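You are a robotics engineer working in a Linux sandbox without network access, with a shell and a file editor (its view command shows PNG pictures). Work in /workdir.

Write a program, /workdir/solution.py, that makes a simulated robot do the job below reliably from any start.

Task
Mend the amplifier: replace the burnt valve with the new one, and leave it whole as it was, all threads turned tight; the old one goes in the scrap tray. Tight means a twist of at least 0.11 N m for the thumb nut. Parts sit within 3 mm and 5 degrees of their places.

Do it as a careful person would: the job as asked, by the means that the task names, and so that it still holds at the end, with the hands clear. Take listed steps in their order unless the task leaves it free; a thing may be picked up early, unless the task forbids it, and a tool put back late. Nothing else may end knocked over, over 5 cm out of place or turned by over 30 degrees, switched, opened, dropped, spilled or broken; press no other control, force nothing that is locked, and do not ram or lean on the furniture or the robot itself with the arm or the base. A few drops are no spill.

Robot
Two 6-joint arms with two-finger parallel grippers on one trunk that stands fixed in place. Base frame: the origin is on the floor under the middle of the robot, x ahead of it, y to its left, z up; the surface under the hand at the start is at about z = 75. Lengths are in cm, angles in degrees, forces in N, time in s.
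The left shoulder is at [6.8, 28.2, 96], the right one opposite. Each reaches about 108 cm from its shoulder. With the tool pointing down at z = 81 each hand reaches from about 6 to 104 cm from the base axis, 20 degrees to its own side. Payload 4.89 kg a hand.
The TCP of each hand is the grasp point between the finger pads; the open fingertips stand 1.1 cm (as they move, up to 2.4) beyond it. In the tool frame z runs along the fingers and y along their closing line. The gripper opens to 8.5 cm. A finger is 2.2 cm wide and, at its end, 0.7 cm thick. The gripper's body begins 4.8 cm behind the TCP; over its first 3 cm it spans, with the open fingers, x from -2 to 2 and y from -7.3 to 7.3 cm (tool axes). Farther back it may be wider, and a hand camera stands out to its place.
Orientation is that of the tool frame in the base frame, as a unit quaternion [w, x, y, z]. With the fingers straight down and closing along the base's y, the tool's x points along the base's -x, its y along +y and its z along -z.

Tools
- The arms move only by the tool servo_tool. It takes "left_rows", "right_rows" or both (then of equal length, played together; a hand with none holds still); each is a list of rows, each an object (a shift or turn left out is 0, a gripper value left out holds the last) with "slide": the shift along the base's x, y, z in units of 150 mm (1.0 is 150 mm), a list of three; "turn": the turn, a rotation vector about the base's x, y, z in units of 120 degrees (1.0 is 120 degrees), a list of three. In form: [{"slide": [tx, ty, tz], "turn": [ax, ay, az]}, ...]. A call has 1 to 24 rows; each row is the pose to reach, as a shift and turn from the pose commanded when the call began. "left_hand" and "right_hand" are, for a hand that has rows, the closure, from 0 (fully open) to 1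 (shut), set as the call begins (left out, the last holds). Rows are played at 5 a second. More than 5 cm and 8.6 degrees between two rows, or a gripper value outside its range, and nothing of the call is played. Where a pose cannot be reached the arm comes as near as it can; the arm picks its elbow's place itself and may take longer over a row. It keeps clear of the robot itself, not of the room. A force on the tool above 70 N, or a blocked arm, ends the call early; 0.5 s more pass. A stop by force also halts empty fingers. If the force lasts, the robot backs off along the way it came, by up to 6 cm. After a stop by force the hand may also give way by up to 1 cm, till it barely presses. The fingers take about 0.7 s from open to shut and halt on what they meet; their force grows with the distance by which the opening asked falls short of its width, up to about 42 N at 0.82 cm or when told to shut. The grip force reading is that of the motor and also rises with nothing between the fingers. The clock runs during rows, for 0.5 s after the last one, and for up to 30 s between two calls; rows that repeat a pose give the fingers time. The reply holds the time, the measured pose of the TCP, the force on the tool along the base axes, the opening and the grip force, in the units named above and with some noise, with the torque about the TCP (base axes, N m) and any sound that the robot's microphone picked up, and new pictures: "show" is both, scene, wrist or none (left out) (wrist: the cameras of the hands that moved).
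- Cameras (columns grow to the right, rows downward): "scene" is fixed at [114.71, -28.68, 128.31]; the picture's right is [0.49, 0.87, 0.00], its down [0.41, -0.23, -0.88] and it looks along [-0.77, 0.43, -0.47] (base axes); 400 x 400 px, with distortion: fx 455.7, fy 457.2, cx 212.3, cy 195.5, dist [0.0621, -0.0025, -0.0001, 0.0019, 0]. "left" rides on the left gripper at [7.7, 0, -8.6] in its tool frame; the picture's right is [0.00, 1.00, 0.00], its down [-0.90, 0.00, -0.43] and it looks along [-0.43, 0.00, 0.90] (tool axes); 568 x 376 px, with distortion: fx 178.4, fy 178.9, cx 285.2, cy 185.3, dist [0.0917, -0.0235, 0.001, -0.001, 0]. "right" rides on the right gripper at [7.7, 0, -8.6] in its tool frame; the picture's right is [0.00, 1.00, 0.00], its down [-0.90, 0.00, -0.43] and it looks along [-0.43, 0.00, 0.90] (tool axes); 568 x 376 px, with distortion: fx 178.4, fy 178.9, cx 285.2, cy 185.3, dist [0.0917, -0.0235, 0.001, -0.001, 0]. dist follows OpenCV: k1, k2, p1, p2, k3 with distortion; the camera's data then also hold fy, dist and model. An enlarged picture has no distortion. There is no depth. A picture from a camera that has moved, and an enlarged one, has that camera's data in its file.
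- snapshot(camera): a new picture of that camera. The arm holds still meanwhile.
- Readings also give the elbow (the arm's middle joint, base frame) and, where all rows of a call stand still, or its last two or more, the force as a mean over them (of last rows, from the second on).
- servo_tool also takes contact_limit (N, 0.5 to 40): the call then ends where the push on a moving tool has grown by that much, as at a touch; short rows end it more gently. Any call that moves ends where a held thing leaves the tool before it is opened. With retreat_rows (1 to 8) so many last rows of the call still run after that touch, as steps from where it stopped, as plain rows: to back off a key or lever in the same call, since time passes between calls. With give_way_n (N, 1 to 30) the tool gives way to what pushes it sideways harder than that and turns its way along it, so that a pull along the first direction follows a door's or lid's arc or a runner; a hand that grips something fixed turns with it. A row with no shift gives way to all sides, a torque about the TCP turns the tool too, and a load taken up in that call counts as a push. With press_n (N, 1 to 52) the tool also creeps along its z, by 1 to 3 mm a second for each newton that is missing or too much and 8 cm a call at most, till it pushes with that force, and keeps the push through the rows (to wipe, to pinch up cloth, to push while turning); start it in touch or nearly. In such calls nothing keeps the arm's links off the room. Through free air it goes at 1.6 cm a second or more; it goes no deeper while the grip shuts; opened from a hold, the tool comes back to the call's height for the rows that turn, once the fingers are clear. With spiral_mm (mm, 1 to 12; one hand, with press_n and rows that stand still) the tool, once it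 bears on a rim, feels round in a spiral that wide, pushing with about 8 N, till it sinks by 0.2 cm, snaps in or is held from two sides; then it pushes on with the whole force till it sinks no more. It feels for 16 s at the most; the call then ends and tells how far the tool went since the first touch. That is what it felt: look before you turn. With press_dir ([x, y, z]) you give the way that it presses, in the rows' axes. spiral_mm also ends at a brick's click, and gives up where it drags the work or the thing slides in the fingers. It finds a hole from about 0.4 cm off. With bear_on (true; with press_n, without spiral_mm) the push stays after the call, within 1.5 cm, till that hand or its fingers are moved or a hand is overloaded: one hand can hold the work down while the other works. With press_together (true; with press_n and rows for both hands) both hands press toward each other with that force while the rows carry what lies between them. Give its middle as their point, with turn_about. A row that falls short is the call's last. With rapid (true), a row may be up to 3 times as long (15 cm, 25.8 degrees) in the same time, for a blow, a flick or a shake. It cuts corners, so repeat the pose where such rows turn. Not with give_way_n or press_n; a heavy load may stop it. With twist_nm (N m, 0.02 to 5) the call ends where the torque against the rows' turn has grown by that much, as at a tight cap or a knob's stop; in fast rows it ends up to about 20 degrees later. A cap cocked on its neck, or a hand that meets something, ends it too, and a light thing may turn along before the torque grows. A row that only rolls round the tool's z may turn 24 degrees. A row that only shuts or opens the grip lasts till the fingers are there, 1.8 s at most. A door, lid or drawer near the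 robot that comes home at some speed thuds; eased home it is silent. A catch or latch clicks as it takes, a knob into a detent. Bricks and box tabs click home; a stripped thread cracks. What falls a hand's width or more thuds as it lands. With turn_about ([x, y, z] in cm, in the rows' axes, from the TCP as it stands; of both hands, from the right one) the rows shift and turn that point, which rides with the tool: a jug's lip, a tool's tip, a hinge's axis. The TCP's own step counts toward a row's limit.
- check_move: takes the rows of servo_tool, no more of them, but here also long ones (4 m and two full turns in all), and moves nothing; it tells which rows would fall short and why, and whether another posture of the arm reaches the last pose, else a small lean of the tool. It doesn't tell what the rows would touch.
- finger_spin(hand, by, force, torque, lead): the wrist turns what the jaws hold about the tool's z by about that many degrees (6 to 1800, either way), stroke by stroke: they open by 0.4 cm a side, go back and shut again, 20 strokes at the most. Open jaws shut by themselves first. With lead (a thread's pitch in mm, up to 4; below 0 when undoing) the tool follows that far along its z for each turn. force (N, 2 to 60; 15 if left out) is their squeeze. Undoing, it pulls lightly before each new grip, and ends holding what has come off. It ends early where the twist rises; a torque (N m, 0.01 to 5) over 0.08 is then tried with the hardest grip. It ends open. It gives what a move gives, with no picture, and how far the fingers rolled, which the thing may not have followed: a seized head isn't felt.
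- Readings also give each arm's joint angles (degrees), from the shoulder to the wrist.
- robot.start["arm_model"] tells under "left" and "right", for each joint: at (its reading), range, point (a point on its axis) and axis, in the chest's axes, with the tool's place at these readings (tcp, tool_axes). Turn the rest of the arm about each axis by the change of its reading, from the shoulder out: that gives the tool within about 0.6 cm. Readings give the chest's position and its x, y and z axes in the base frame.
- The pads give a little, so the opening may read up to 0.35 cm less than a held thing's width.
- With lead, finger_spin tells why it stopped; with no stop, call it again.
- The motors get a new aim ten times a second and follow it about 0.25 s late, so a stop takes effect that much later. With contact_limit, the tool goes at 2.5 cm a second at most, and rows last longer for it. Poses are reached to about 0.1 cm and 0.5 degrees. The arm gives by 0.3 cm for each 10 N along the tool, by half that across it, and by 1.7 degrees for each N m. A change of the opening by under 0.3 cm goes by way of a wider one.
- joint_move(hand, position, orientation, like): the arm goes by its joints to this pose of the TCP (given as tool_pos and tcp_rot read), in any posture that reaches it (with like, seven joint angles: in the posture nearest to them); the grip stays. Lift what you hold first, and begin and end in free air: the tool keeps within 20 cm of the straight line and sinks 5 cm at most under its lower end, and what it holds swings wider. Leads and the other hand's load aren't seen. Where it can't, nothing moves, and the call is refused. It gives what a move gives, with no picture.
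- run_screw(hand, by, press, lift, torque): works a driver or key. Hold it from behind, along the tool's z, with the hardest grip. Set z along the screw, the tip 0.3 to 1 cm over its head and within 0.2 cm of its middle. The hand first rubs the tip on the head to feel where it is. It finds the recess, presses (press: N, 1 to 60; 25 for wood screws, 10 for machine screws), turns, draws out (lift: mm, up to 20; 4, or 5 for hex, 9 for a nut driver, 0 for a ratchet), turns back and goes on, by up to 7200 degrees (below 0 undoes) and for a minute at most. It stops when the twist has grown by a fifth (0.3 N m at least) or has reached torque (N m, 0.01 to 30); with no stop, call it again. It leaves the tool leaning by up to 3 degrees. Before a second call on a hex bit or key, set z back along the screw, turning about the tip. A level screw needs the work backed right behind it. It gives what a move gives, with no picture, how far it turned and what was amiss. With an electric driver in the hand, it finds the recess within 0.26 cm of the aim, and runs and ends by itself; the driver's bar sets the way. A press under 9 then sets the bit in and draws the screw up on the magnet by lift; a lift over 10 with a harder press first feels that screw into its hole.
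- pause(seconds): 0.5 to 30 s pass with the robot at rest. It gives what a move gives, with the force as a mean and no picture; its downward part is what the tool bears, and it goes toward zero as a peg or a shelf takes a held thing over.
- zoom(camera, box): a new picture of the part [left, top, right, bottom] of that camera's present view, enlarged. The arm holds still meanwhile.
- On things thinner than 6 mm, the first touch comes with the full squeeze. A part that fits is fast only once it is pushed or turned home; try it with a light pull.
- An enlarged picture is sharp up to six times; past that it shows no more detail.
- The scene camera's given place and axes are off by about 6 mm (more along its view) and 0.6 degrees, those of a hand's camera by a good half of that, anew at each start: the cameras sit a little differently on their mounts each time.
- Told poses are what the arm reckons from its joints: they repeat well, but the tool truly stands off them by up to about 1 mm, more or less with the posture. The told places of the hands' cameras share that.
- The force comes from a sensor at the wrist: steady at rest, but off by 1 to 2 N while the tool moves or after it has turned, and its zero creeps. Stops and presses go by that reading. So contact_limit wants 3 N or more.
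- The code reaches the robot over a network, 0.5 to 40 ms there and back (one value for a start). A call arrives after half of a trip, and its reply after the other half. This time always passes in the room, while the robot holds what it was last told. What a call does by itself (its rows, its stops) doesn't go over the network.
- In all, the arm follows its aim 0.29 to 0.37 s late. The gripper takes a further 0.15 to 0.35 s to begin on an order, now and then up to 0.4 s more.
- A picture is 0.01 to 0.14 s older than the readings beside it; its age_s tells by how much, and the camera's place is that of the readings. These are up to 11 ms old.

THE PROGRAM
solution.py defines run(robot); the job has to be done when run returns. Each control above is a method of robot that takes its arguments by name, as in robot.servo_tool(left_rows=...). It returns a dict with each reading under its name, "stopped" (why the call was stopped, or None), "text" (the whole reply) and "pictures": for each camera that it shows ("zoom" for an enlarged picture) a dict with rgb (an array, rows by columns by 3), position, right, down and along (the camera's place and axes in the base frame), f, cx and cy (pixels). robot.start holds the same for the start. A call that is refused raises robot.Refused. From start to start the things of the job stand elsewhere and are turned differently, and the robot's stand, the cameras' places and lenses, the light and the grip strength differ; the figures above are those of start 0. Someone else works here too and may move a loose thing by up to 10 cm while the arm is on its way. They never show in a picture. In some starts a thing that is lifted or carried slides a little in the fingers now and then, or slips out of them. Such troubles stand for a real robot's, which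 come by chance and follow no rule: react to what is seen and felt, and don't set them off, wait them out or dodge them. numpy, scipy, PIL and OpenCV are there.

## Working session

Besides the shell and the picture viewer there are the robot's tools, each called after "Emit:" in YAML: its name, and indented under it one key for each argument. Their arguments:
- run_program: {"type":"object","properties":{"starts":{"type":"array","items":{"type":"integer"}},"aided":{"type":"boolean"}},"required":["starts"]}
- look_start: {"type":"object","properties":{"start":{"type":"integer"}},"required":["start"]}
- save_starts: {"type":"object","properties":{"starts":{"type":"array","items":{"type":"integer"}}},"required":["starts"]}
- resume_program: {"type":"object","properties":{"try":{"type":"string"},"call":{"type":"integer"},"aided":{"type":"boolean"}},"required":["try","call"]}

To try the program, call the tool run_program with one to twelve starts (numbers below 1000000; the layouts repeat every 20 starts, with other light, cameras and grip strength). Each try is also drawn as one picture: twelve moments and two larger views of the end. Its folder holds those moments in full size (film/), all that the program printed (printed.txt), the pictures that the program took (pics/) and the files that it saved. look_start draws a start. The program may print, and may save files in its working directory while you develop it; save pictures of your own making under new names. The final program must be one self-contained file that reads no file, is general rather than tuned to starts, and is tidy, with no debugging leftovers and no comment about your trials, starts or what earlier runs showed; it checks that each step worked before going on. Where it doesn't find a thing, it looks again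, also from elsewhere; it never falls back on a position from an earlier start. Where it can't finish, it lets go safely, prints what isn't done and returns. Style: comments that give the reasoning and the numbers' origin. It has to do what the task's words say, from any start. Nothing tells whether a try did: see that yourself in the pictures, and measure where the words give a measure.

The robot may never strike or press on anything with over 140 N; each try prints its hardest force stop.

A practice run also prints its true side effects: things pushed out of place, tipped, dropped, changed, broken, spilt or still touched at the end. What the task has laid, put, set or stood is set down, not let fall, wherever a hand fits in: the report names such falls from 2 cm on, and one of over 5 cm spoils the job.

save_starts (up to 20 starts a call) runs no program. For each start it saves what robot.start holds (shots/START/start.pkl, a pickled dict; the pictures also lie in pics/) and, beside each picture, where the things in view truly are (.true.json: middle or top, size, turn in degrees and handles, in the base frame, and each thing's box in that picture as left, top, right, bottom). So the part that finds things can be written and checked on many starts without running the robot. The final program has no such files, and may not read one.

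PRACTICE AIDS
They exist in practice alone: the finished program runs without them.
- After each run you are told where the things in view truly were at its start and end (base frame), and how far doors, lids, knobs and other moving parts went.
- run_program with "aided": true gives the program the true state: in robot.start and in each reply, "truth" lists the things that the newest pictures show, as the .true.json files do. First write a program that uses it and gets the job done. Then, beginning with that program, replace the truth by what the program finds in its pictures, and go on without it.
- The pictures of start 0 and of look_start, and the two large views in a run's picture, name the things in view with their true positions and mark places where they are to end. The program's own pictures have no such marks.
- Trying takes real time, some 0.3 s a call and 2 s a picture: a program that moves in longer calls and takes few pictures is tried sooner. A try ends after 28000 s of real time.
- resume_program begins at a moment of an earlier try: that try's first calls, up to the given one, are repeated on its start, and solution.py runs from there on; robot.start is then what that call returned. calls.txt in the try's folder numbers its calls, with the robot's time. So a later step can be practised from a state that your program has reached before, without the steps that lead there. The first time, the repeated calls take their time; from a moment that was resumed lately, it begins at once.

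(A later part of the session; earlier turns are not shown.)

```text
truly, at the start (base frame, cm): valve guard middle [71.0, 18.0, 87.2], turned -90.0 degrees; new valve middle [65.7, 35.2, 77.8], turned -170.0 degrees; power valve middle [71.0, 22.4, 83.1], turned -90.0 degrees; power valve middle [71.0, 13.6, 83.1], turned -90.0 degrees; screening can middle [71.0, 18.0, 82.7], turned -90.0 degrees; thumb nut middle [71.0, 26.5, 88.7], turned -90.0 degrees; thumb nut middle [71.0, 9.5, 88.7], turned -90.0 degrees; burnt valve middle [71.0, 18.0, 82.2], turned -90.0 degrees; scrap top [75.0, -2.0, 75.4], turned -90.0 degrees; valve holder middle [75.0, 35.0, 76.2], turned -90.0 degrees
truly, at the end (base frame, cm): valve guard middle [71.0, 18.0, 87.2], turned -90.0 degrees; new valve middle [66.0, 48.1, 94.5], turned -169.0 degrees; power valve middle [71.0, 22.4, 83.1], turned -90.0 degrees; power valve middle [71.0, 13.6, 83.1], turned -90.0 degrees; screening can middle [71.0, 18.0, 82.7], turned -90.0 degrees; thumb nut middle [71.0, 26.5, 88.7], turned -90.0 degrees; thumb nut middle [71.0, 9.5, 88.7], turned -90.0 degrees; burnt valve middle [71.0, 18.0, 82.2], turned -90.0 degrees; scrap top [75.0, -2.0, 75.4], turned -90.0 degrees; valve holder middle [75.0, 35.0, 76.2], turned -90.0 degrees; marker middle [85.8, 39.9, 75.7], turned -86.0 degrees; drive middle [91.8, 49.0, 80.8], turned -90.0 degrees; pen middle [85.9, 60.4, 75.4], turned -93.0 degrees; copy button middle [92.5, 61.2, 80.5], slid to -0.0 (shut 0.0, open 0.2); drive middle [96.0, 49.0, 80.8], turned -90.0 degrees; charger switch middle [90.7, 33.6, 78.0], turned to -12.0 degrees (shut -12.0, open 12.0)
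truly, parts that move: charger switch turns from -12 (shut) to 12 (open) degrees: -12 at the start, -12 to -12 on the way, -12 at the end; first spring contact slides from 0 (shut) to 4 (open) mm: -0 at the start, -0 to -0 on the way, -0 at the end; second spring contact slides from 0 (shut) to 4 (open) mm: -0 at the start, -0 to -0 on the way, -0 at the end; copy button slides from 0 (shut) to 2 (open) mm: -0 at the start, -0 to -0 on the way, -0 at the end
valve moved [0. 0. 0.]
valve moved [0. 0. 0.]
valve moved [0. 0. 0.]
shut: t=29.5 pos=[65.68 35.26 80.4 ] F=[ 0.3 -1.9  1.3] T=[ 0.32 -0.01 -0.04] w=2.04 g=16.9 []
  inhand shut new valve t=29.5 rel=[-0.08 -0.06 -2.5 ] tilt=1 yaw=-170.0 w=2.04
  inhand up new valve t=31.4 rel=[ 0.03  0.01 -2.5 ] tilt=0 yaw=-170.0 w=2.04
  inhand carry new valve t=32.2 rel=[-0.01 -0.02 -2.49] tilt=0 yaw=-170.0 w=2.04
carry: t=32.2 pos=[66.01 33.02 96.99] F=[ 0.1 -2.2  1. ] T=[ 0.36 -0.02 -0.02] w=2.04 g=16.5 []
  inhand carry new valve t=33.8 rel=[ 0.    0.06 -2.52] tilt=0 yaw=-170.0 w=2.04
carry: t=33.8 pos=[66.   48.04 97.02] F=[ 0.4 -2.6  1.1] T=[ 0.43  0.   -0.03] w=2.04 g=17.1 []
  inhand carry new valve t=35.5 rel=[-0.01  0.   -2.56] tilt=0 yaw=-169.0 w=2.04
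carry: t=35.5 pos=[66.01 33.   96.96] F=[ 0.3 -1.7  1. ] T=[ 0.29  0.02 -0.03] w=2.04 g=17.0 []
  inhand carry new valve t=37.1 rel=[ 0.   -0.02 -2.54] tilt=0 yaw=-169.0 w=2.04
carry: t=37.1 pos=[66.   48.02 97.04] F=[ 0.5 -3.   0.8] T=[ 0.49  0.03 -0.02] w=2.04 g=16.1 []
  inhand carry new valve t=38.7 rel=[-0.01  0.06 -2.57] tilt=0 yaw=-169.0 w=2.04
carry: t=38.7 pos=[66.01 33.04 96.97] F=[ 0.4 -1.7  1.5] T=[ 0.29  0.02 -0.03] w=2.04 g=17.2 []
  inhand carry new valve t=40.3 rel=[ 0.04  0.03 -2.55] tilt=0 yaw=-169.0 w=2.04
carry: t=40.3 pos=[65.96 48.07 97.05] F=[ 0.1 -2.8  1.7] T=[ 0.48 -0.01 -0.03] w=2.04 g=16.8 []
{'name': 'scrap', 'top': [75.0, -2.0, 75.4], 'size': [10.4, 7.9], 'yaw': -90.0}

start 4: the program ran to its end; ended at 42 s after 36 calls; force stops 0; side effects: va valve is still touched; picture: runs/013_start4/film.png
truly, at the start (base frame, cm): valve guard middle [61.0, 13.0, 87.2], turned -90.0 degrees; new valve middle [61.5, 40.4, 77.8], turned -11.0 degrees; power valve middle [61.0, 17.4, 83.1], turned -90.0 degrees; power valve middle [61.0, 8.6, 83.1], turned -90.0 degrees; screening can middle [61.0, 13.0, 82.7], turned -90.0 degrees; thumb nut middle [61.0, 21.5, 88.7], turned -90.0 degrees; thumb nut middle [61.0, 4.5, 88.7], turned -90.0 degrees; burnt valve middle [61.0, 13.0, 82.2], turned -90.0 degrees; scrap top [61.0, -4.2, 75.4], turned 164.0 degrees; scrap tray middle [61.0, -4.2, 76.4], turned 164.0 degrees; valve holder middle [65.0, 30.0, 76.2], turned -90.0 degrees; drive middle [81.8, 44.0, 80.8], turned -90.0 degrees; guitar pick middle [76.9, -6.9, 75.1], turned -90.0 degrees; marker middle [75.8, 34.8, 75.7], turned -86.0 degrees
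truly, at the end (base frame, cm): valve guard middle [61.0, 13.0, 87.2], turned -90.0 degrees; new valve middle [55.9, 43.1, 94.5], turned -11.0 degrees; power valve middle [61.0, 17.4, 83.1], turned -90.0 degrees; power valve middle [61.0, 8.6, 83.1], turned -90.0 degrees; screening can middle [61.0, 13.0, 82.7], turned -90.0 degrees; thumb nut middle [61.0, 21.5, 88.7], turned -90.0 degrees; thumb nut middle [61.0, 4.5, 88.7], turned -90.0 degrees; burnt valve middle [61.0, 13.0, 82.2], turned -90.0 degrees; scrap top [61.0, -4.2, 75.4], turned 164.0 degrees; valve holder middle [65.0, 30.0, 76.2], turned -90.0 degrees; marker middle [75.8, 34.8, 75.7], turned -86.0 degrees; drive middle [81.8, 44.0, 80.8], turned -90.0 degrees; pen middle [75.9, 55.4, 75.4], turned -93.0 degrees; copy button middle [82.5, 56.2, 80.5], slid to -0.0 (shut 0.0, open 0.2); drive middle [86.0, 44.0, 80.8], turned -90.0 degrees; charger switch middle [80.7, 28.6, 78.0], turned to -12.0 degrees (shut -12.0, open 12.0)
truly, parts that move: charger switch turns from -12 (shut) to 12 (open) degrees: -12 at the start, -12 to -12 on the way, -12 at the end; copy button slides from 0 (shut) to 2 (open) mm: -0 at the start, -0 to -0 on the way, -0 at the end
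valve moved [0. 0. 0.]
valve moved [0. 0. 0.]
valve moved [0. 0. 0.]
shut: t=30.2 pos=[61.49 40.41 80.37] F=[-0.4  2.   1. ] T=[-0.26 -0.02 -0.06] w=2.05 g=25.2 []
  inhand shut new valve t=30.2 rel=[-0.09 -0.01 -2.47] tilt=1 yaw=-11.0 w=2.05
  inhand up new valve t=32.1 rel=[-0.04 -0.02 -2.47] tilt=1 yaw=-11.0 w=2.05
  inhand carry new valve t=33.9 rel=[-0.06  0.01 -2.57] tilt=1 yaw=-11.0 w=2.05
carry: t=33.9 pos=[55.96 27.99 96.97] F=[-0.3  2.4  0.5] T=[-0.32 -0.01 -0.05] w=2.05 g=24.9 []
  inhand carry new valve t=35.5 rel=[-0.04  0.   -2.55] tilt=1 yaw=-11.0 w=2.05
carry: t=35.5 pos=[55.94 43.   96.95] F=[-0.4  0.8  1. ] T=[-0.1  -0.05 -0.05] w=2.05 g=25.0 []
  inhand carry new valve t=37.2 rel=[-0.09  0.01 -2.54] tilt=1 yaw=-11.0 w=2.05
carry: t=37.2 pos=[55.99 27.99 96.94] F=[0.  2.4 0.4] T=[-0.32  0.02 -0.06] w=2.05 g=25.4 []
  inhand carry new valve t=38.9 rel=[-0.1   0.05 -2.57] tilt=1 yaw=-11.0 w=2.05
carry: t=38.9 pos=[56.   43.05 96.97] F=[-0.6  1.9  0.9] T=[-0.23 -0.08 -0.06] w=2.05 g=24.9 []
  inhand carry new valve t=40.7 rel=[-0.08  0.   -2.48] tilt=1 yaw=-11.0 w=2.05
carry: t=40.7 pos=[55.98 28.   96.98] F=[-0.6  2.5  0.5] T=[-0.32 -0.06 -0.06] w=2.05 g=25.4 []
  inhand carry new valve t=42.4 rel=[-0.11  0.06 -2.49] tilt=1 yaw=-11.0 w=2.05
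carry: t=42.4 pos=[56.01 43.04 96.99] F=[-0.3  1.3  0.7] T=[-0.14 -0.03 -0.07] w=2.05 g=25.4 []
{'name': 'scrap', 'top': [61.0, -4.2, 75.4], 'size': [10.4, 7.9], 'yaw': 164.0}

start 5: the program ran to its end; ended at 42 s after 36 calls; force stops 0; side effects: va valve is still touched; picture: runs/013_start5/film.png
truly, at the start (base frame, cm): valve guard middle [66.0, 13.0, 87.2], turned -90.0 degrees; new valve middle [59.6, 0.6, 77.8], turned 40.0 degrees; power valve middle [66.0, 17.4, 83.1], turned -90.0 degrees; power valve middle [66.0, 8.6, 83.1], turned -90.0 degrees; screening can middle [66.0, 13.0, 82.7], turned -90.0 degrees; thumb nut middle [66.0, 21.5, 88.7], turned -90.0 degrees; thumb nut middle [66.0, 4.5, 88.7], turned -90.0 degrees; burnt valve middle [66.0, 13.0, 82.2], turned -90.0 degrees; scrap top [70.0, -7.0, 75.4], turned -90.0 degrees; scrap tray middle [70.0, -7.0, 76.4], turned -90.0 degrees; amplifier middle [69.0, 13.0, 81.9], turned -90.0 degrees; guitar pick middle [81.9, -6.9, 75.1], turned -90.0 degrees
truly, at the end (base frame, cm): valve guard middle [66.0, 13.0, 87.2], turned -90.0 degrees; new valve middle [60.9, 43.0, 94.4], turned 40.0 degrees; power valve middle [66.0, 17.4, 83.1], turned -90.0 degrees; power valve middle [66.0, 8.6, 83.1], turned -90.0 degrees; screening can middle [66.0, 13.0, 82.7], turned -90.0 degrees; thumb nut middle [66.0, 21.5, 88.7], turned -90.0 degrees; thumb nut middle [66.0, 4.5, 88.7], turned -90.0 degrees; burnt valve middle [66.0, 13.0, 82.2], turned -90.0 degrees; scrap top [70.0, -7.0, 75.4], turned -90.0 degrees; valve holder middle [70.0, 30.0, 76.2], turned -90.0 degrees; marker middle [80.8, 34.8, 75.7], turned -86.0 degrees; drive middle [86.8, 44.0, 80.8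], turned -90.0 degrees; pen middle [80.9, 55.4, 75.4], turned -93.0 degrees; copy button middle [87.5, 56.2, 80.5], slid to -0.0 (shut 0.0, open 0.2); drive middle [91.0, 44.0, 80.8], turned -90.0 degrees; charger switch middle [85.7, 28.6, 78.0], turned to -12.0 degrees (shut -12.0, open 12.0)
truly, parts that move: charger switch turns from -12 (shut) to 12 (open) degrees: -12 at the start, -12 to -12 on the way, -12 at the end; first spring contact slides from 0 (shut) to 4 (open) mm: -0 at the start, -0 to -0 on the way, -0 at the end; second spring contact slides from 0 (shut) to 4 (open) mm: -0 at the start, -0 to -0 on the way, -0 at the end; copy button slides from 0 (shut) to 2 (open) mm: -0 at the start, -0 to -0 on the way, -0 at the end
valve moved [0. 0. 0.]
valve moved [0. 0. 0.]
valve moved [0. 0. 0.]
shut: t=29.2 pos=[59.61  0.67 80.42] F=[ 2.7 -3.4  1. ] T=[0.36 0.42 0.03] w=2.08 g=16.8 []
  inhand shut new valve t=29.2 rel=[-0.01 -0.07 -2.52] tilt=0 yaw=40.0 w=2.08
  inhand up new valve t=31.0 rel=[ 0.01 -0.02 -2.62] tilt=0 yaw=40.0 w=2.08
  inhand carry new valve t=33.7 rel=[-0.02 -0.11 -2.52] tilt=0 yaw=40.0 w=2.08
carry: t=33.7 pos=[61.02 28.01 97.02] F=[ 2.7 -3.5  0.7] T=[0.38 0.4  0.01] w=2.08 g=17.1 []
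  inhand carry new valve t=35.3 rel=[ 0.   -0.04 -2.58] tilt=0 yaw=40.0 w=2.08
carry: t=35.3 pos=[61.   43.04 96.98] F=[ 2.8 -3.7  0.7] T=[ 0.42  0.45 -0.01] w=2.08 g=15.5 []
  inhand carry new valve t=36.9 rel=[-0.06 -0.08 -2.59] tilt=0 yaw=40.0 w=2.08
carry: t=36.9 pos=[60.96 27.98 96.99] F=[ 2.8 -3.2  0.5] T=[0.32 0.46 0.05] w=2.08 g=16.1 []
  inhand carry new valve t=38.5 rel=[-0.06 -0.12 -2.59] tilt=0 yaw=40.0 w=2.08
carry: t=38.5 pos=[60.96 43.02 96.99] F=[ 2.9 -3.6  0.9] T=[0.4  0.45 0.02] w=2.08 g=16.2 []
  inhand carry new valve t=40.2 rel=[ 0.02 -0.06 -2.58] tilt=0 yaw=40.0 w=2.08
carry: t=40.2 pos=[60.98 27.96 96.98] F=[ 2.6 -3.   0.8] T=[0.32 0.4  0.01] w=2.08 g=16.7 []
  inhand carry new valve t=41.8 rel=[-0.07 -0.07 -2.59] tilt=0 yaw=40.0 w=2.08
carry: t=41.8 pos=[60.97 43.07 96.99] F=[ 2.7 -4.1  1. ] T=[0.45 0.42 0.02] w=2.08 g=16.6 []
{'name': 'scrap', 'top': [70.0, -7.0, 75.4], 'size': [10.4, 7.9], 'yaw': -90.0}

start 6: the program ran to its end; ended at 42 s after 36 calls; force stops 0; side effects: va valve is still touched; picture: runs/013_start6/film.png
truly, at the start (base frame, cm): valve guard middle [76.0, 18.0, 87.2], turned -90.0 degrees; new valve middle [84.8, 34.7, 77.8], turned -50.0 degrees; power valve middle [76.0, 22.4, 83.1], turned -90.0 degrees; power valve middle [76.0, 13.6, 83.1], turned -90.0 degrees; screening can middle [76.0, 18.0, 82.7], turned -90.0 degrees; thumb nut middle [76.0, 26.5, 88.7], turned -90.0 degrees; thumb nut middle [76.0, 9.5, 88.7], turned -90.0 degrees; burnt valve middle [76.0, 18.0, 82.2], turned -90.0 degrees; scrap top [74.9, -0.4, 75.4], turned 135.0 degrees; valve holder middle [80.0, 35.0, 76.2], turned -90.0 degrees; scrap tray middle [74.9, -0.4, 76.4], turned 135.0 degrees; amplifier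 middle [79.0, 18.0, 81.9], turned -90.0 degrees; marker middle [90.8, 39.8, 75.7], turned -86.0 degrees
truly, at the end (base frame, cm): valve guard middle [76.0, 18.0, 87.2], turned -90.0 degrees; new valve middle [70.9, 48.0, 94.4], turned -50.0 degrees; power valve middle [76.0, 22.4, 83.1], turned -90.0 degrees; power valve middle [76.0, 13.6, 83.1], turned -90.0 degrees; screening can middle [76.0, 18.0, 82.7], turned -90.0 degrees; thumb nut middle [76.0, 26.5, 88.7], turned -90.0 degrees; thumb nut middle [76.0, 9.5, 88.7], turned -90.0 degrees; burnt valve middle [76.0, 18.0, 82.2], turned -90.0 degrees; scrap top [74.9, -0.4, 75.4], turned 135.0 degrees; valve holder middle [80.0, 35.0, 76.2], turned -90.0 degrees; marker middle [90.8, 39.8, 75.7], turned -86.0 degrees; drive middle [96.8, 49.0, 80.8], turned -90.0 degrees; pen middle [90.9, 60.4, 75.4], turned -93.0 degrees; copy button middle [97.5, 61.2, 80.5], slid to -0.0 (shut 0.0, open 0.2); drive middle [101.0, 49.0, 80.8], turned -90.0 degrees; charger switch middle [95.7, 33.6, 78.0], turned to -12.0 degrees (shut -12.0, open 12.0)
truly, parts that move: charger switch turns from -12 (shut) to 12 (open) degrees: -12 at the start, -12 to -12 on the way, -12 at the end; second spring contact slides from 0 (shut) to 4 (open) mm: -0 at the start, -0 to -0 on the way, -0 at the end; first spring contact slides from 0 (shut) to 4 (open) mm: -0 at the start, -0 to -0 on the way, -0 at the end; copy button slides from 0 (shut) to 2 (open) mm: -0 at the start, -0 to -0 on the way, -0 at the end
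valve moved [0. 0. 0.]
valve moved [0. 0. 0.]
valve moved [0. 0. 0.]
shut: t=30.0 pos=[84.75 34.71 80.38] F=[ 2.3  0.7 -1.8] T=[-0.17  0.29 -0.01] w=2.08 g=35.7 []
  inhand shut new valve t=30.0 rel=[-0.05 -0.01 -2.48] tilt=1 yaw=-50.0 w=2.08
  inhand up new valve t=31.9 rel=[-0.05  0.   -2.49] tilt=1 yaw=-50.0 w=2.08
  inhand carry new valve t=33.5 rel=[-0.03  0.   -2.57] tilt=1 yaw=-50.0 w=2.08
carry: t=33.5 pos=[70.93 33.   96.97] F=[ 1.7  0.9 -2.5] T=[-0.17  0.25 -0.01] w=2.08 g=36.0 []
  inhand carry new valve t=35.2 rel=[-0.08  0.   -2.5 ] tilt=1 yaw=-50.0 w=2.08
carry: t=35.2 pos=[70.98 48.   97.  ] F=[ 2.1  0.4 -1.6] T=[-0.12  0.26 -0.01] w=2.08 g=36.0 []
  inhand carry new valve t=36.9 rel=[-0.06 -0.03 -2.59] tilt=1 yaw=-50.0 w=2.08
carry: t=36.9 pos=[70.96 33.03 96.99] F=[ 1.9  1.3 -1.9] T=[-0.26  0.27 -0.01] w=2.08 g=36.1 []
  inhand carry new valve t=38.5 rel=[-0.08 -0.08 -2.58] tilt=1 yaw=-50.0 w=2.08
carry: t=38.5 pos=[70.98 48.08 96.98] F=[ 2.   0.8 -2. ] T=[-0.17  0.26 -0.01] w=2.08 g=35.8 []
  inhand carry new valve t=40.2 rel=[-0.06 -0.03 -2.57] tilt=1 yaw=-50.0 w=2.08
carry: t=40.2 pos=[70.96 33.03 96.97] F=[ 1.9  1.1 -2.5] T=[-0.25  0.27  0.  ] w=2.08 g=35.9 []
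  inhand carry new valve t=42.0 rel=[-0.07 -0.04 -2.53] tilt=1 yaw=-50.0 w=2.08
carry: t=42.0 pos=[70.97 48.04 96.93] F=[ 2.4  1.  -2.5] T=[-0.22  0.34 -0.03] w=2.08 g=35.7 []
{'name': 'scrap', 'top': [74.9, -0.4, 75.4], 'size': [10.4, 7.9], 'yaw': 135.0}

start 7: the program ran to its end; ended at 33 s after 33 calls; force stops 1, the hardest at 70 N; side effects: none; picture: runs/013_start7/film.png
truly, at the start (base frame, cm): valve guard middle [66.0, -2.0, 87.2], turned -90.0 degrees; new valve middle [58.4, -7.2, 77.8], turned -124.0 degrees; power valve middle [66.0, 2.4, 83.1], turned -90.0 degrees; power valve middle [66.0, -6.4, 83.1], turned -90.0 degrees; screening can middle [66.0, -2.0, 82.7], turned -90.0 degrees; thumb nut middle [66.0, 6.5, 88.7], turned -90.0 degrees; thumb nut middle [66.0, -10.5, 88.7], turned -90.0 degrees; burnt valve middle [66.0, -2.0, 82.2], turned -90.0 degrees; scrap top [70.0, -22.0, 75.4], turned -90.0 degrees; valve holder middle [70.0, 15.0, 76.2], turned -90.0 degrees; scrap tray middle [70.0, -22.0, 76.4], turned -90.0 degrees; amplifier middle [69.0, -2.0, 81.9], turned -90.0 degrees
truly, at the end (base frame, cm): valve guard middle [66.1, -2.1, 87.2], turned -89.0 degrees; new valve middle [58.4, -7.2, 77.8], turned -124.0 degrees; power valve middle [66.0, 2.3, 83.1], turned -89.0 degrees; power valve middle [66.1, -6.5, 83.1], turned -89.0 degrees; screening can middle [66.1, -2.1, 82.7], turned -89.0 degrees; thumb nut middle [66.0, 6.4, 88.7], turned -89.0 degrees; thumb nut middle [66.2, -10.6, 88.7], turned -89.0 degrees; burnt valve middle [66.1, -2.1, 82.2], turned -89.0 degrees; scrap top [70.0, -22.0, 75.4], turned -90.0 degrees; valve holder middle [70.0, 15.0, 76.2], turned -90.0 degrees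; amplifier middle [69.1, -2.1, 81.9], turned -89.0 degrees; marker middle [80.8, 19.8, 75.7], turned -86.0 degrees; charger switch middle [85.7, 13.6, 78.0], turned to -12.0 degrees (shut -12.0, open 12.0); first spring contact middle [88.5, 13.0, 77.6], slid to -0.0 (shut 0.0, open 0.4); second spring contact middle [88.5, 9.0, 77.6], slid to -0.0 (shut 0.0, open 0.4); battery middle [86.0, 3.3, 75.7], turned -82.0 degrees
truly, parts that move: charger switch turns from -12 (shut) to 12 (open) degrees: -12 at the start, -12 to -12 on the way, -12 at the end; first spring contact slides from 0 (shut) to 4 (open) mm: -0 at the start, -0 to -0 on the way, -0 at the end; second spring contact slides from 0 (shut) to 4 (open) mm: -0 at the start, -0 to -0 on the way, -0 at the end
valve moved [0. 0. 0.]
valve moved [0. 0. 0.]
  resync [-0.02 -0.01  0.28]
valve moved [0. 0. 0.]
  resync [-0.04 -0.04  0.26]
STOP: t=28.3 pos=[58.02 -7.42 82.5 ] F=[-1.1  2.4 -0.1] T=[-0.32  0.05 -0.11] w=5.02 g=0.0 ['stops so far: 1, the hardest at 70 N', 'stopped in row 2 (left hand): the force on the tool passed its limit at 70 N (the readings are from after the stop); the commanded pose is now the mea']
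shut: t=29.7 pos=[58.04 -7.41 82.53] F=[ 1.6  2.  -0.3] T=[-0.28  0.22 -0.11] w=1.41 g=0.0 ['stops so far: 1, the hardest at 70 N']
  inhand shut new valve t=29.7 rel=[ 0.26  0.21 -4.63] tilt=2 yaw=-124.0 w=1.41
  inhand up new valve t=31.3 rel=[ -0.03  -0.02 -19.22] tilt=0 yaw=-124.0 w=1.41
  inhand carry new valve t=33.4 rel=[ -2.63 -20.24 -19.25] tilt=0 yaw=-124.0 w=1.41
carry: t=33.4 pos=[61.03 13.04 97.05] F=[ 2.   1.7 -0.6] T=[-0.23  0.28 -0.11] w=1.41 g=0.0 ['stops so far: 1, the hardest at 70 N']
{'name': 'scrap', 'top': [70.0, -22.0, 75.4], 'size': [10.4, 7.9], 'yaw': -90.0}

start 8: the program ran to its end; ended at 40 s after 36 calls; force stops 0; side effects: va valve is still touched; picture: runs/013_start8/film.png
truly, at the start (base frame, cm): valve guard middle [61.0, 3.0, 87.2], turned -90.0 degrees; new valve middle [58.4, 19.2, 77.8], turned -108.0 degrees; power valve middle [61.0, 7.4, 83.1], turned -90.0 degrees; power valve middle [61.0, -1.4, 83.1], turned -90.0 degrees; screening can middle [61.0, 3.0, 82.7], turned -90.0 degrees; thumb nut middle [61.0, 11.5, 88.7], turned -90.0 degrees; thumb nut middle [61.0, -5.5, 88.7], turned -90.0 degrees; burnt valve middle [61.0, 3.0, 82.2], turned -90.0 degrees; scrap top [65.0, -17.0, 75.4], turned -90.0 degrees; valve holder middle [65.0, 20.0, 76.2], turned -90.0 degrees; amplifier middle [64.0, 3.0, 81.9], turned -90.0 degrees; scrap tray middle [65.0, -17.0, 76.4], turned -90.0 degrees; marker middle [75.8, 24.8, 75.7], turned -86.0 degrees; charger switch middle [80.7, 18.6, 78.0], turned to -12.0 degrees (shut -12.0, open 12.0); drive middle [81.8, 34.0, 80.8], turned -90.0 degrees
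truly, at the end (base frame, cm): valve guard middle [61.0, 3.0, 87.2], turned -90.0 degrees; new valve middle [55.9, 33.0, 94.5], turned -107.0 degrees; power valve middle [61.0, 7.4, 83.1], turned -90.0 degrees; power valve middle [61.0, -1.4, 83.1], turned -90.0 degrees; screening can middle [61.0, 3.0, 82.7], turned -90.0 degrees; thumb nut middle [61.0, 11.5, 88.7], turned -90.0 degrees; thumb nut middle [61.0, -5.5, 88.7], turned -90.0 degrees; burnt valve middle [61.0, 3.0, 82.2], turned -90.0 degrees; scrap top [65.0, -17.0, 75.4], turned -90.0 degrees; valve holder middle [65.0, 20.0, 76.2], turned -90.0 degrees; marker middle [75.8, 24.8, 75.7], turned -86.0 degrees; drive middle [81.8, 34.0, 80.8], turned -90.0 degrees; pen middle [75.9, 45.4, 75.4], turned -93.0 degrees; copy button middle [82.5, 46.2, 80.5], slid to -0.0 (shut 0.0, open 0.2); drive middle [86.0, 34.0, 80.8], turned -90.0 degrees; charger switch middle [80.7, 18.6, 78.0], turned to -12.0 degrees (shut -12.0, open 12.0)
truly, parts that move: charger switch turns from -12 (shut) to 12 (open) degrees: -12 at the start, -12 to -12 on the way, -12 at the end; second spring contact slides from 0 (shut) to 4 (open) mm: -0 at the start, -0 to -0 on the way, -0 at the end; first spring contact slides from 0 (shut) to 4 (open) mm: -0 at the start, -0 to -0 on the way, -0 at the end; copy button slides from 0 (shut) to 2 (open) mm: -0 at the start, -0 to -0 on the way, -0 at the end
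valve moved [0. 0. 0.]
valve moved [0. 0. 0.]
valve moved [0. 0. 0.]
shut: t=28.8 pos=[58.37 19.26 80.35] F=[-3.7  1.6  3.3] T=[-0.27 -0.56  0.  ] w=2.04 g=29.2 []
  inhand shut new valve t=28.8 rel=[-0.07 -0.06 -2.45] tilt=0 yaw=-107.0 w=2.04
  inhand up new valve t=30.7 rel=[ 0.02 -0.03 -2.52] tilt=0 yaw=-107.0 w=2.04
  inhand carry new valve t=31.6 rel=[-0.03 -0.13 -2.54] tilt=0 yaw=-107.0 w=2.04
carry: t=31.6 pos=[56.03 18.03 96.94] F=[-3.6  2.2  3.3] T=[-0.35 -0.55 -0.01] w=2.04 g=29.1 []
  inhand carry new valve t=33.3 rel=[ 0.02 -0.1  -2.57] tilt=0 yaw=-107.0 w=2.04
carry: t=33.3 pos=[55.98 33.   96.97] F=[-3.9  0.1  3.2] T=[-0.03 -0.57  0.01] w=2.04 g=28.8 []
  inhand carry new valve t=35.0 rel=[-0.08 -0.12 -2.51] tilt=0 yaw=-107.0 w=2.04
carry: t=35.0 pos=[55.98 18.02 97.01] F=[-3.3  1.5  3. ] T=[-0.23 -0.47  0.  ] w=2.04 g=29.2 []
  inhand carry new valve t=36.7 rel=[-0.07 -0.12 -2.49] tilt=0 yaw=-107.0 w=2.04
carry: t=36.7 pos=[55.97 33.02 96.99] F=[-2.6  0.4  2.8] T=[-0.07 -0.41 -0.01] w=2.04 g=29.2 []
  inhand carry new valve t=38.4 rel=[-0.1  -0.1  -2.45] tilt=0 yaw=-107.0 w=2.04
carry: t=38.4 pos=[56.   18.   96.95] F=[-3.6  1.2  3.4] T=[-0.2  -0.53  0.  ] w=2.04 g=29.4 []
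  inhand carry new valve t=40.1 rel=[-0.07 -0.14 -2.51] tilt=0 yaw=-107.0 w=2.04
carry: t=40.1 pos=[55.97 33.04 97.01] F=[-3.2  1.7  3.8] T=[-0.27 -0.47  0.  ] w=2.04 g=29.6 []
{'name': 'scrap', 'top': [65.0, -17.0, 75.4], 'size': [10.4, 7.9], 'yaw': -90.0}

start 9: the program ran to its end; ended at 43 s after 38 calls; force stops 0; side effects: va valve is still touched; picture: runs/013_start9/film.png
truly, at the start (base frame, cm): valve guard middle [66.0, -2.0, 87.2], turned -90.0 degrees; new valve middle [58.1, 8.3, 77.8], turned 4.0 degrees; power valve middle [66.0, 2.4, 83.1], turned -90.0 degrees; power valve middle [66.0, -6.4, 83.1], turned -90.0 degrees; screening can middle [66.0, -2.0, 82.7], turned -90.0 degrees; thumb nut middle [66.0, 6.5, 88.7], turned -90.0 degrees; thumb nut middle [66.0, -10.5, 88.7], turned -90.0 degrees; burnt valve middle [66.0, -2.0, 82.2], turned -90.0 degrees; scrap top [65.9, -19.4, 75.4], turned -22.0 degrees; scrap tray middle [65.9, -19.4, 76.4], turned -22.0 degrees; valve holder middle [70.0, 15.0, 76.2], turned -90.0 degrees; guitar pick middle [81.9, -21.9, 75.1], turned -90.0 degrees; guitar pick middle [86.3, -26.5, 75.1], turned -40.0 degrees; marker middle [80.8, 19.8, 75.7], turned -86.0 degrees; drive middle [86.8, 29.0, 80.8], turned -90.0 degrees; tin lid middle [85.0, -14.0, 77.8], turned -90.0 degrees
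truly, at the end (base frame, cm): valve guard middle [66.3, -1.7, 87.2], turned -92.0 degrees; new valve middle [61.0, 28.1, 94.3], turned 10.0 degrees; power valve middle [66.5, 2.7, 83.1], turned -92.0 degrees; power valve middle [66.1, -6.1, 83.1], turned -92.0 degrees; screening can middle [66.3, -1.7, 82.7], turned -92.0 degrees; thumb nut middle [66.6, 6.8, 88.7], turned -92.0 degrees; thumb nut middle [66.0, -10.2, 88.7], turned -92.0 degrees; burnt valve middle [66.3, -1.7, 82.2], turned -92.0 degrees; scrap top [65.9, -19.4, 75.4], turned -22.0 degrees; valve holder middle [70.0, 15.0, 76.2], turned -90.0 degrees; marker middle [80.8, 19.8, 75.7], turned -86.0 degrees; drive middle [86.8, 29.0, 80.8], turned -90.0 degrees; pen middle [80.9, 40.4, 75.4], turned -93.0 degrees; copy button middle [87.5, 41.2, 80.5], slid to -0.0 (shut 0.0, open 0.2); drive middle [91.0, 29.0, 80.8], turned -90.0 degrees; charger switch middle [85.7, 13.6, 78.0], turned to -12.0 degrees (shut -12.0, open 12.0)
truly, parts that move: charger switch turns from -12 (shut) to 12 (open) degrees: -12 at the start, -12 to -12 on the way, -12 at the end; first spring contact slides from 0 (shut) to 4 (open) mm: -0 at the start, -0 to -0 on the way, -0 at the end; copy button slides from 0 (shut) to 2 (open) mm: -0 at the start, -0 to -0 on the way, -0 at the end
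valve moved [0. 0. 0.]
valve moved [0. 0. 0.]
valve moved [0. 0. 0.]
  resync [-0.3  -0.01  0.45]
shut: t=30.6 pos=[58.08  8.27 80.58] F=[-17.9   3.3  19. ] T=[-0.32 -1.97  0.06] w=2.11 g=38.7 []
  inhand shut new valve t=30.6 rel=[ 0.12  0.03 -2.78] tilt=0 yaw=5.0 w=2.11
  resync [ 0.33  0.03 -0.41]
  inhand up new valve t=33.4 rel=[ 0.02  0.01 -2.68] tilt=3 yaw=5.0 w=2.11
  inhand carry new valve t=34.5 rel=[ 0.03  0.03 -2.67] tilt=3 yaw=5.0 w=2.11
carry: t=34.5 pos=[60.97 12.97 96.97] F=[-1.5  0.3  4.8] T=[-0.05 -0.25  0.08] w=2.11 g=38.8 []
  inhand carry new valve t=36.2 rel=[ 0.07  0.02 -2.74] tilt=3 yaw=5.0 w=2.11
carry: t=36.2 pos=[60.93 27.98 96.94] F=[-1.6 -0.3  4.3] T=[ 0.03 -0.31  0.08] w=2.11 g=39.0 []
  inhand carry new valve t=37.8 rel=[-0.01  0.05 -2.63] tilt=1 yaw=10.0 w=2.07
carry: t=37.8 pos=[61.01 12.95 96.93] F=[-1.3 -0.2  4.6] T=[ 0.01 -0.23  0.09] w=2.07 g=37.6 []
  inhand carry new valve t=39.5 rel=[ 0.08  0.13 -2.74] tilt=1 yaw=10.0 w=2.07
carry: t=39.5 pos=[60.92 27.97 96.94] F=[-1.2  0.   4.8] T=[-0.02 -0.26  0.07] w=2.07 g=37.7 []
  inhand carry new valve t=41.2 rel=[ 0.09  0.09 -2.74] tilt=1 yaw=10.0 w=2.07
carry: t=41.2 pos=[60.91 13.01 96.94] F=[-1.3  0.4  4.5] T=[-0.08 -0.24  0.08] w=2.07 g=38.1 []
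  inhand carry new valve t=42.8 rel=[ 0.05  0.04 -2.68] tilt=1 yaw=10.0 w=2.07
carry: t=42.8 pos=[60.95 27.96 96.98] F=[-1.   0.   4.7] T=[ 0.   -0.2   0.07] w=2.07 g=37.5 []
{'name': 'scrap', 'top': [65.9, -19.4, 75.4], 'size': [10.4, 7.9], 'yaw': -22.0}

start 10: the program ran to its end; ended at 43 s after 36 calls; force stops 0; side effects: va valve is still touched; picture: runs/013_start10/film.png
truly, at the start (base frame, cm): valve guard middle [71.0, 13.0, 87.2], turned -90.0 degrees; new valve middle [72.2, 36.6, 77.8], turned -133.0 degrees; power valve middle [71.0, 17.4, 83.1], turned -90.0 degrees; power valve middle [71.0, 8.6, 83.1], turned -90.0 degrees; screening can middle [71.0, 13.0, 82.7], turned -90.0 degrees; thumb nut middle [71.0, 21.5, 88.7], turned -90.0 degrees; thumb nut middle [71.0, 4.5, 88.7], turned -90.0 degrees; burnt valve middle [71.0, 13.0, 82.2], turned -90.0 degrees; scrap top [69.2, -4.3, 75.4], turned -17.0 degrees; scrap tray middle [69.2, -4.3, 76.4], turned -17.0 degrees
truly, at the end (base frame, cm): valve guard middle [71.0, 13.0, 87.2], turned -90.0 degrees; new valve middle [66.0, 43.0, 94.5], turned -134.0 degrees; power valve middle [71.0, 17.4, 83.1], turned -90.0 degrees; power valve middle [71.0, 8.6, 83.1], turned -90.0 degrees; screening can middle [71.0, 13.0, 82.7], turned -90.0 degrees; thumb nut middle [71.0, 21.5, 88.7], turned -90.0 degrees; thumb nut middle [71.0, 4.5, 88.7], turned -90.0 degrees; burnt valve middle [71.0, 13.0, 82.2], turned -90.0 degrees; scrap top [69.2, -4.3, 75.4], turned -17.0 degrees; valve holder middle [75.0, 30.0, 76.2], turned -90.0 degrees; marker middle [85.8, 34.9, 75.7], turned -86.0 degrees; drive middle [91.8, 44.0, 80.8], turned -90.0 degrees; pen middle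 [85.9, 55.4, 75.4], turned -93.0 degrees; copy button middle [92.5, 56.2, 80.5], slid to -0.0 (shut 0.0, open 0.2); drive middle [96.0, 44.0, 80.8], turned -90.0 degrees; charger switch middle [90.7, 28.6, 78.0], turned to -12.0 degrees (shut -12.0, open 12.0)
truly, parts that move: charger switch turns from -12 (shut) to 12 (open) degrees: -12 at the start, -12 to -12 on the way, -12 at the end; first spring contact slides from 0 (shut) to 4 (open) mm: -0 at the start, -0 to -0 on the way, -0 at the end; second spring contact slides from 0 (shut) to 4 (open) mm: -0 at the start, -0 to -0 on the way, -0 at the end; copy button slides from 0 (shut) to 2 (open) mm: -0 at the start, -0 to -0 on the way, -0 at the end
valve moved [0. 0. 0.]
valve moved [0. 0. 0.]
valve moved [0. 0. 0.]
shut: t=30.6 pos=[72.21 36.6  80.38] F=[1.1 8.2 2. ] T=[-1.23  0.05 -0.04] w=2.03 g=26.0 []
  inhand shut new valve t=30.6 rel=[-0.11  0.   -2.48] tilt=0 yaw=-134.0 w=2.03
  inhand up new valve t=32.6 rel=[-0.05  0.01 -2.55] tilt=0 yaw=-134.0 w=2.03
  inhand carry new valve t=34.1 rel=[-0.03 -0.01 -2.53] tilt=0 yaw=-134.0 w=2.03
carry: t=34.1 pos=[66.03 28.01 97.03] F=[0.9 8.1 2. ] T=[-1.2   0.02 -0.05] w=2.03 g=26.1 []
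  inhand carry new valve t=35.8 rel=[-0.07  0.   -2.48] tilt=0 yaw=-134.0 w=2.03
carry: t=35.8 pos=[65.97 43.   96.98] F=[0.9 7.3 1.8] T=[-1.08  0.01 -0.05] w=2.03 g=26.3 []
  inhand carry new valve t=37.5 rel=[-0.04  0.   -2.48] tilt=0 yaw=-134.0 w=2.03
carry: t=37.5 pos=[65.94 28.   96.98] F=[1.3 8.3 1.9] T=[-1.23  0.07 -0.05] w=2.03 g=25.9 []
  inhand carry new valve t=39.2 rel=[-0.05  0.03 -2.5 ] tilt=0 yaw=-134.0 w=2.03
carry: t=39.2 pos=[65.95 42.97 97.  ] F=[1.3 7.5 1.9] T=[-1.12  0.07 -0.04] w=2.03 g=25.0 []
  inhand carry new valve t=40.9 rel=[-0.05 -0.01 -2.57] tilt=0 yaw=-134.0 w=2.03
carry: t=40.9 pos=[65.95 28.01 96.97] F=[1.4 8.1 1.4] T=[-1.21  0.08 -0.04] w=2.03 g=25.9 []
  inhand carry new valve t=42.5 rel=[-0.01  0.02 -2.51] tilt=0 yaw=-134.0 w=2.03
carry: t=42.5 pos=[66.01 42.98 97.01] F=[1.3 7.4 1.6] T=[-1.1   0.06 -0.05] w=2.03 g=25.5 []
{'name': 'scrap', 'top': [69.2, -4.3, 75.4], 'size': [10.4, 7.9], 'yaw': -17.0}

start 11: the program ran to its end; ended at 42 s after 36 calls; force stops 0; side effects: va valve is still touched; picture: runs/013_start11/film.png
truly, at the start (base frame, cm): valve guard middle [76.0, 13.0, 87.2], turned -90.0 degrees; new valve middle [66.9, 21.3, 77.8], turned 157.0 degrees; power valve middle [76.0, 17.4, 83.1], turned -90.0 degrees; power valve middle [76.0, 8.6, 83.1], turned -90.0 degrees; screening can middle [76.0, 13.0, 82.7], turned -90.0 degrees; thumb nut middle [76.0, 21.5, 88.7], turned -90.0 degrees; thumb nut middle [76.0, 4.5, 88.7], turned -90.0 degrees; burnt valve middle [76.0, 13.0, 82.2], turned -90.0 degrees; scrap top [75.2, -5.0, 75.4], turned -19.0 degrees; valve holder middle [80.0, 30.0, 76.2], turned -90.0 degrees; scrap tray middle [75.2, -5.0, 76.4], turned -19.0 degrees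; amplifier middle [79.0, 13.0, 81.9], turned -90.0 degrees; marker middle [90.8, 34.8, 75.7], turned -86.0 degrees
truly, at the end (base frame, cm): valve guard middle [76.0, 13.0, 87.2], turned -90.0 degrees; new valve middle [71.0, 43.0, 94.5], turned 157.0 degrees; power valve middle [76.0, 17.4, 83.1], turned -90.0 degrees; power valve middle [76.0, 8.6, 83.1], turned -90.0 degrees; screening can middle [76.0, 13.0, 82.7], turned -90.0 degrees; thumb nut middle [76.0, 21.5, 88.7], turned -90.0 degrees; thumb nut middle [76.0, 4.5, 88.7], turned -90.0 degrees; burnt valve middle [76.0, 13.0, 82.2], turned -90.0 degrees; scrap top [75.2, -5.0, 75.4], turned -19.0 degrees; valve holder middle [80.0, 30.0, 76.2], turned -90.0 degrees; marker middle [90.8, 34.8, 75.7], turned -86.0 degrees; drive middle [96.8, 44.0, 80.8], turned -90.0 degrees; pen middle [90.9, 55.4, 75.4], turned -93.0 degrees; copy button middle [97.5, 56.2, 80.5], slid to -0.0 (shut 0.0, open 0.2); drive middle [101.0, 44.0, 80.8], turned -90.0 degrees; charger switch middle [95.7, 28.6, 78.0], turned to -12.0 degrees (shut -12.0, open 12.0)
truly, parts that move: charger switch turns from -12 (shut) to 12 (open) degrees: -12 at the start, -12 to -12 on the way, -12 at the end; first spring contact slides from 0 (shut) to 4 (open) mm: -0 at the start, -0 to -0 on the way, -0 at the end; second spring contact slides from 0 (shut) to 4 (open) mm: -0 at the start, -0 to -0 on the way, -0 at the end; copy button slides from 0 (shut) to 2 (open) mm: -0 at the start, -0 to -0 on the way, -0 at the end
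valve moved [0. 0. 0.]
valve moved [0. 0. 0.]
valve moved [0. 0. 0.]
shut: t=30.0 pos=[66.87 21.36 80.38] F=[-0.3  1.2  0.9] T=[-0.17 -0.04  0.08] w=2.08 g=22.1 []
  inhand shut new valve t=30.0 rel=[ 0.03 -0.06 -2.58] tilt=0 yaw=157.0 w=2.08
  inhand up new valve t=31.9 rel=[ 0.03 -0.04 -2.51] tilt=0 yaw=157.0 w=2.08
  inhand carry new valve t=33.3 rel=[ 0.   -0.04 -2.51] tilt=0 yaw=157.0 w=2.08
carry: t=33.3 pos=[71.   28.04 97.01] F=[-0.3  0.6  0.8] T=[-0.08 -0.07  0.07] w=2.08 g=22.5 []
  inhand carry new valve t=35.0 rel=[ 0.   -0.05 -2.51] tilt=0 yaw=157.0 w=2.08
carry: t=35.0 pos=[71.   43.05 97.01] F=[-0.9  0.8  0.4] T=[-0.1  -0.17  0.03] w=2.08 g=23.1 []
  inhand carry new valve t=36.7 rel=[ 0.01 -0.06 -2.5 ] tilt=0 yaw=157.0 w=2.08
carry: t=36.7 pos=[70.99 28.06 97.  ] F=[-0.6  1.1  0.7] T=[-0.15 -0.07  0.05] w=2.08 g=22.3 []
  inhand carry new valve t=38.4 rel=[ 0.03  0.02 -2.48] tilt=0 yaw=157.0 w=2.08
carry: t=38.4 pos=[70.97 42.98 96.98] F=[ 0.2  0.5 -0.4] T=[-0.09 -0.01  0.04] w=2.08 g=22.6 []
  inhand carry new valve t=40.1 rel=[ 0.02 -0.04 -2.51] tilt=0 yaw=157.0 w=2.08
carry: t=40.1 pos=[70.98 27.94 97.01] F=[0.4 1.  0.6] T=[-0.15  0.02  0.04] w=2.08 g=22.5 []
  inhand carry new valve t=41.8 rel=[ 0.   -0.06 -2.5 ] tilt=0 yaw=157.0 w=2.08
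carry: t=41.8 pos=[71.   43.06 97.  ] F=[-0.5  0.3  0.8] T=[-0.05 -0.12  0.04] w=2.08 g=22.8 []
{'name': 'scrap', 'top': [75.2, -5.0, 75.4], 'size': [10.4, 7.9], 'yaw': -19.0}
```

```bash
cd /workdir; ls runs
```

```text
002_start0
003_start0
004_start0
005_start0
006_start0
007_start0
008_start0
009_start0
010_start0
011_start0
012_start0
013_start0
013_start1
013_start10
013_start11
013_start2
013_start3
013_start4
013_start5
013_start6
013_start7
013_start8
013_start9
```

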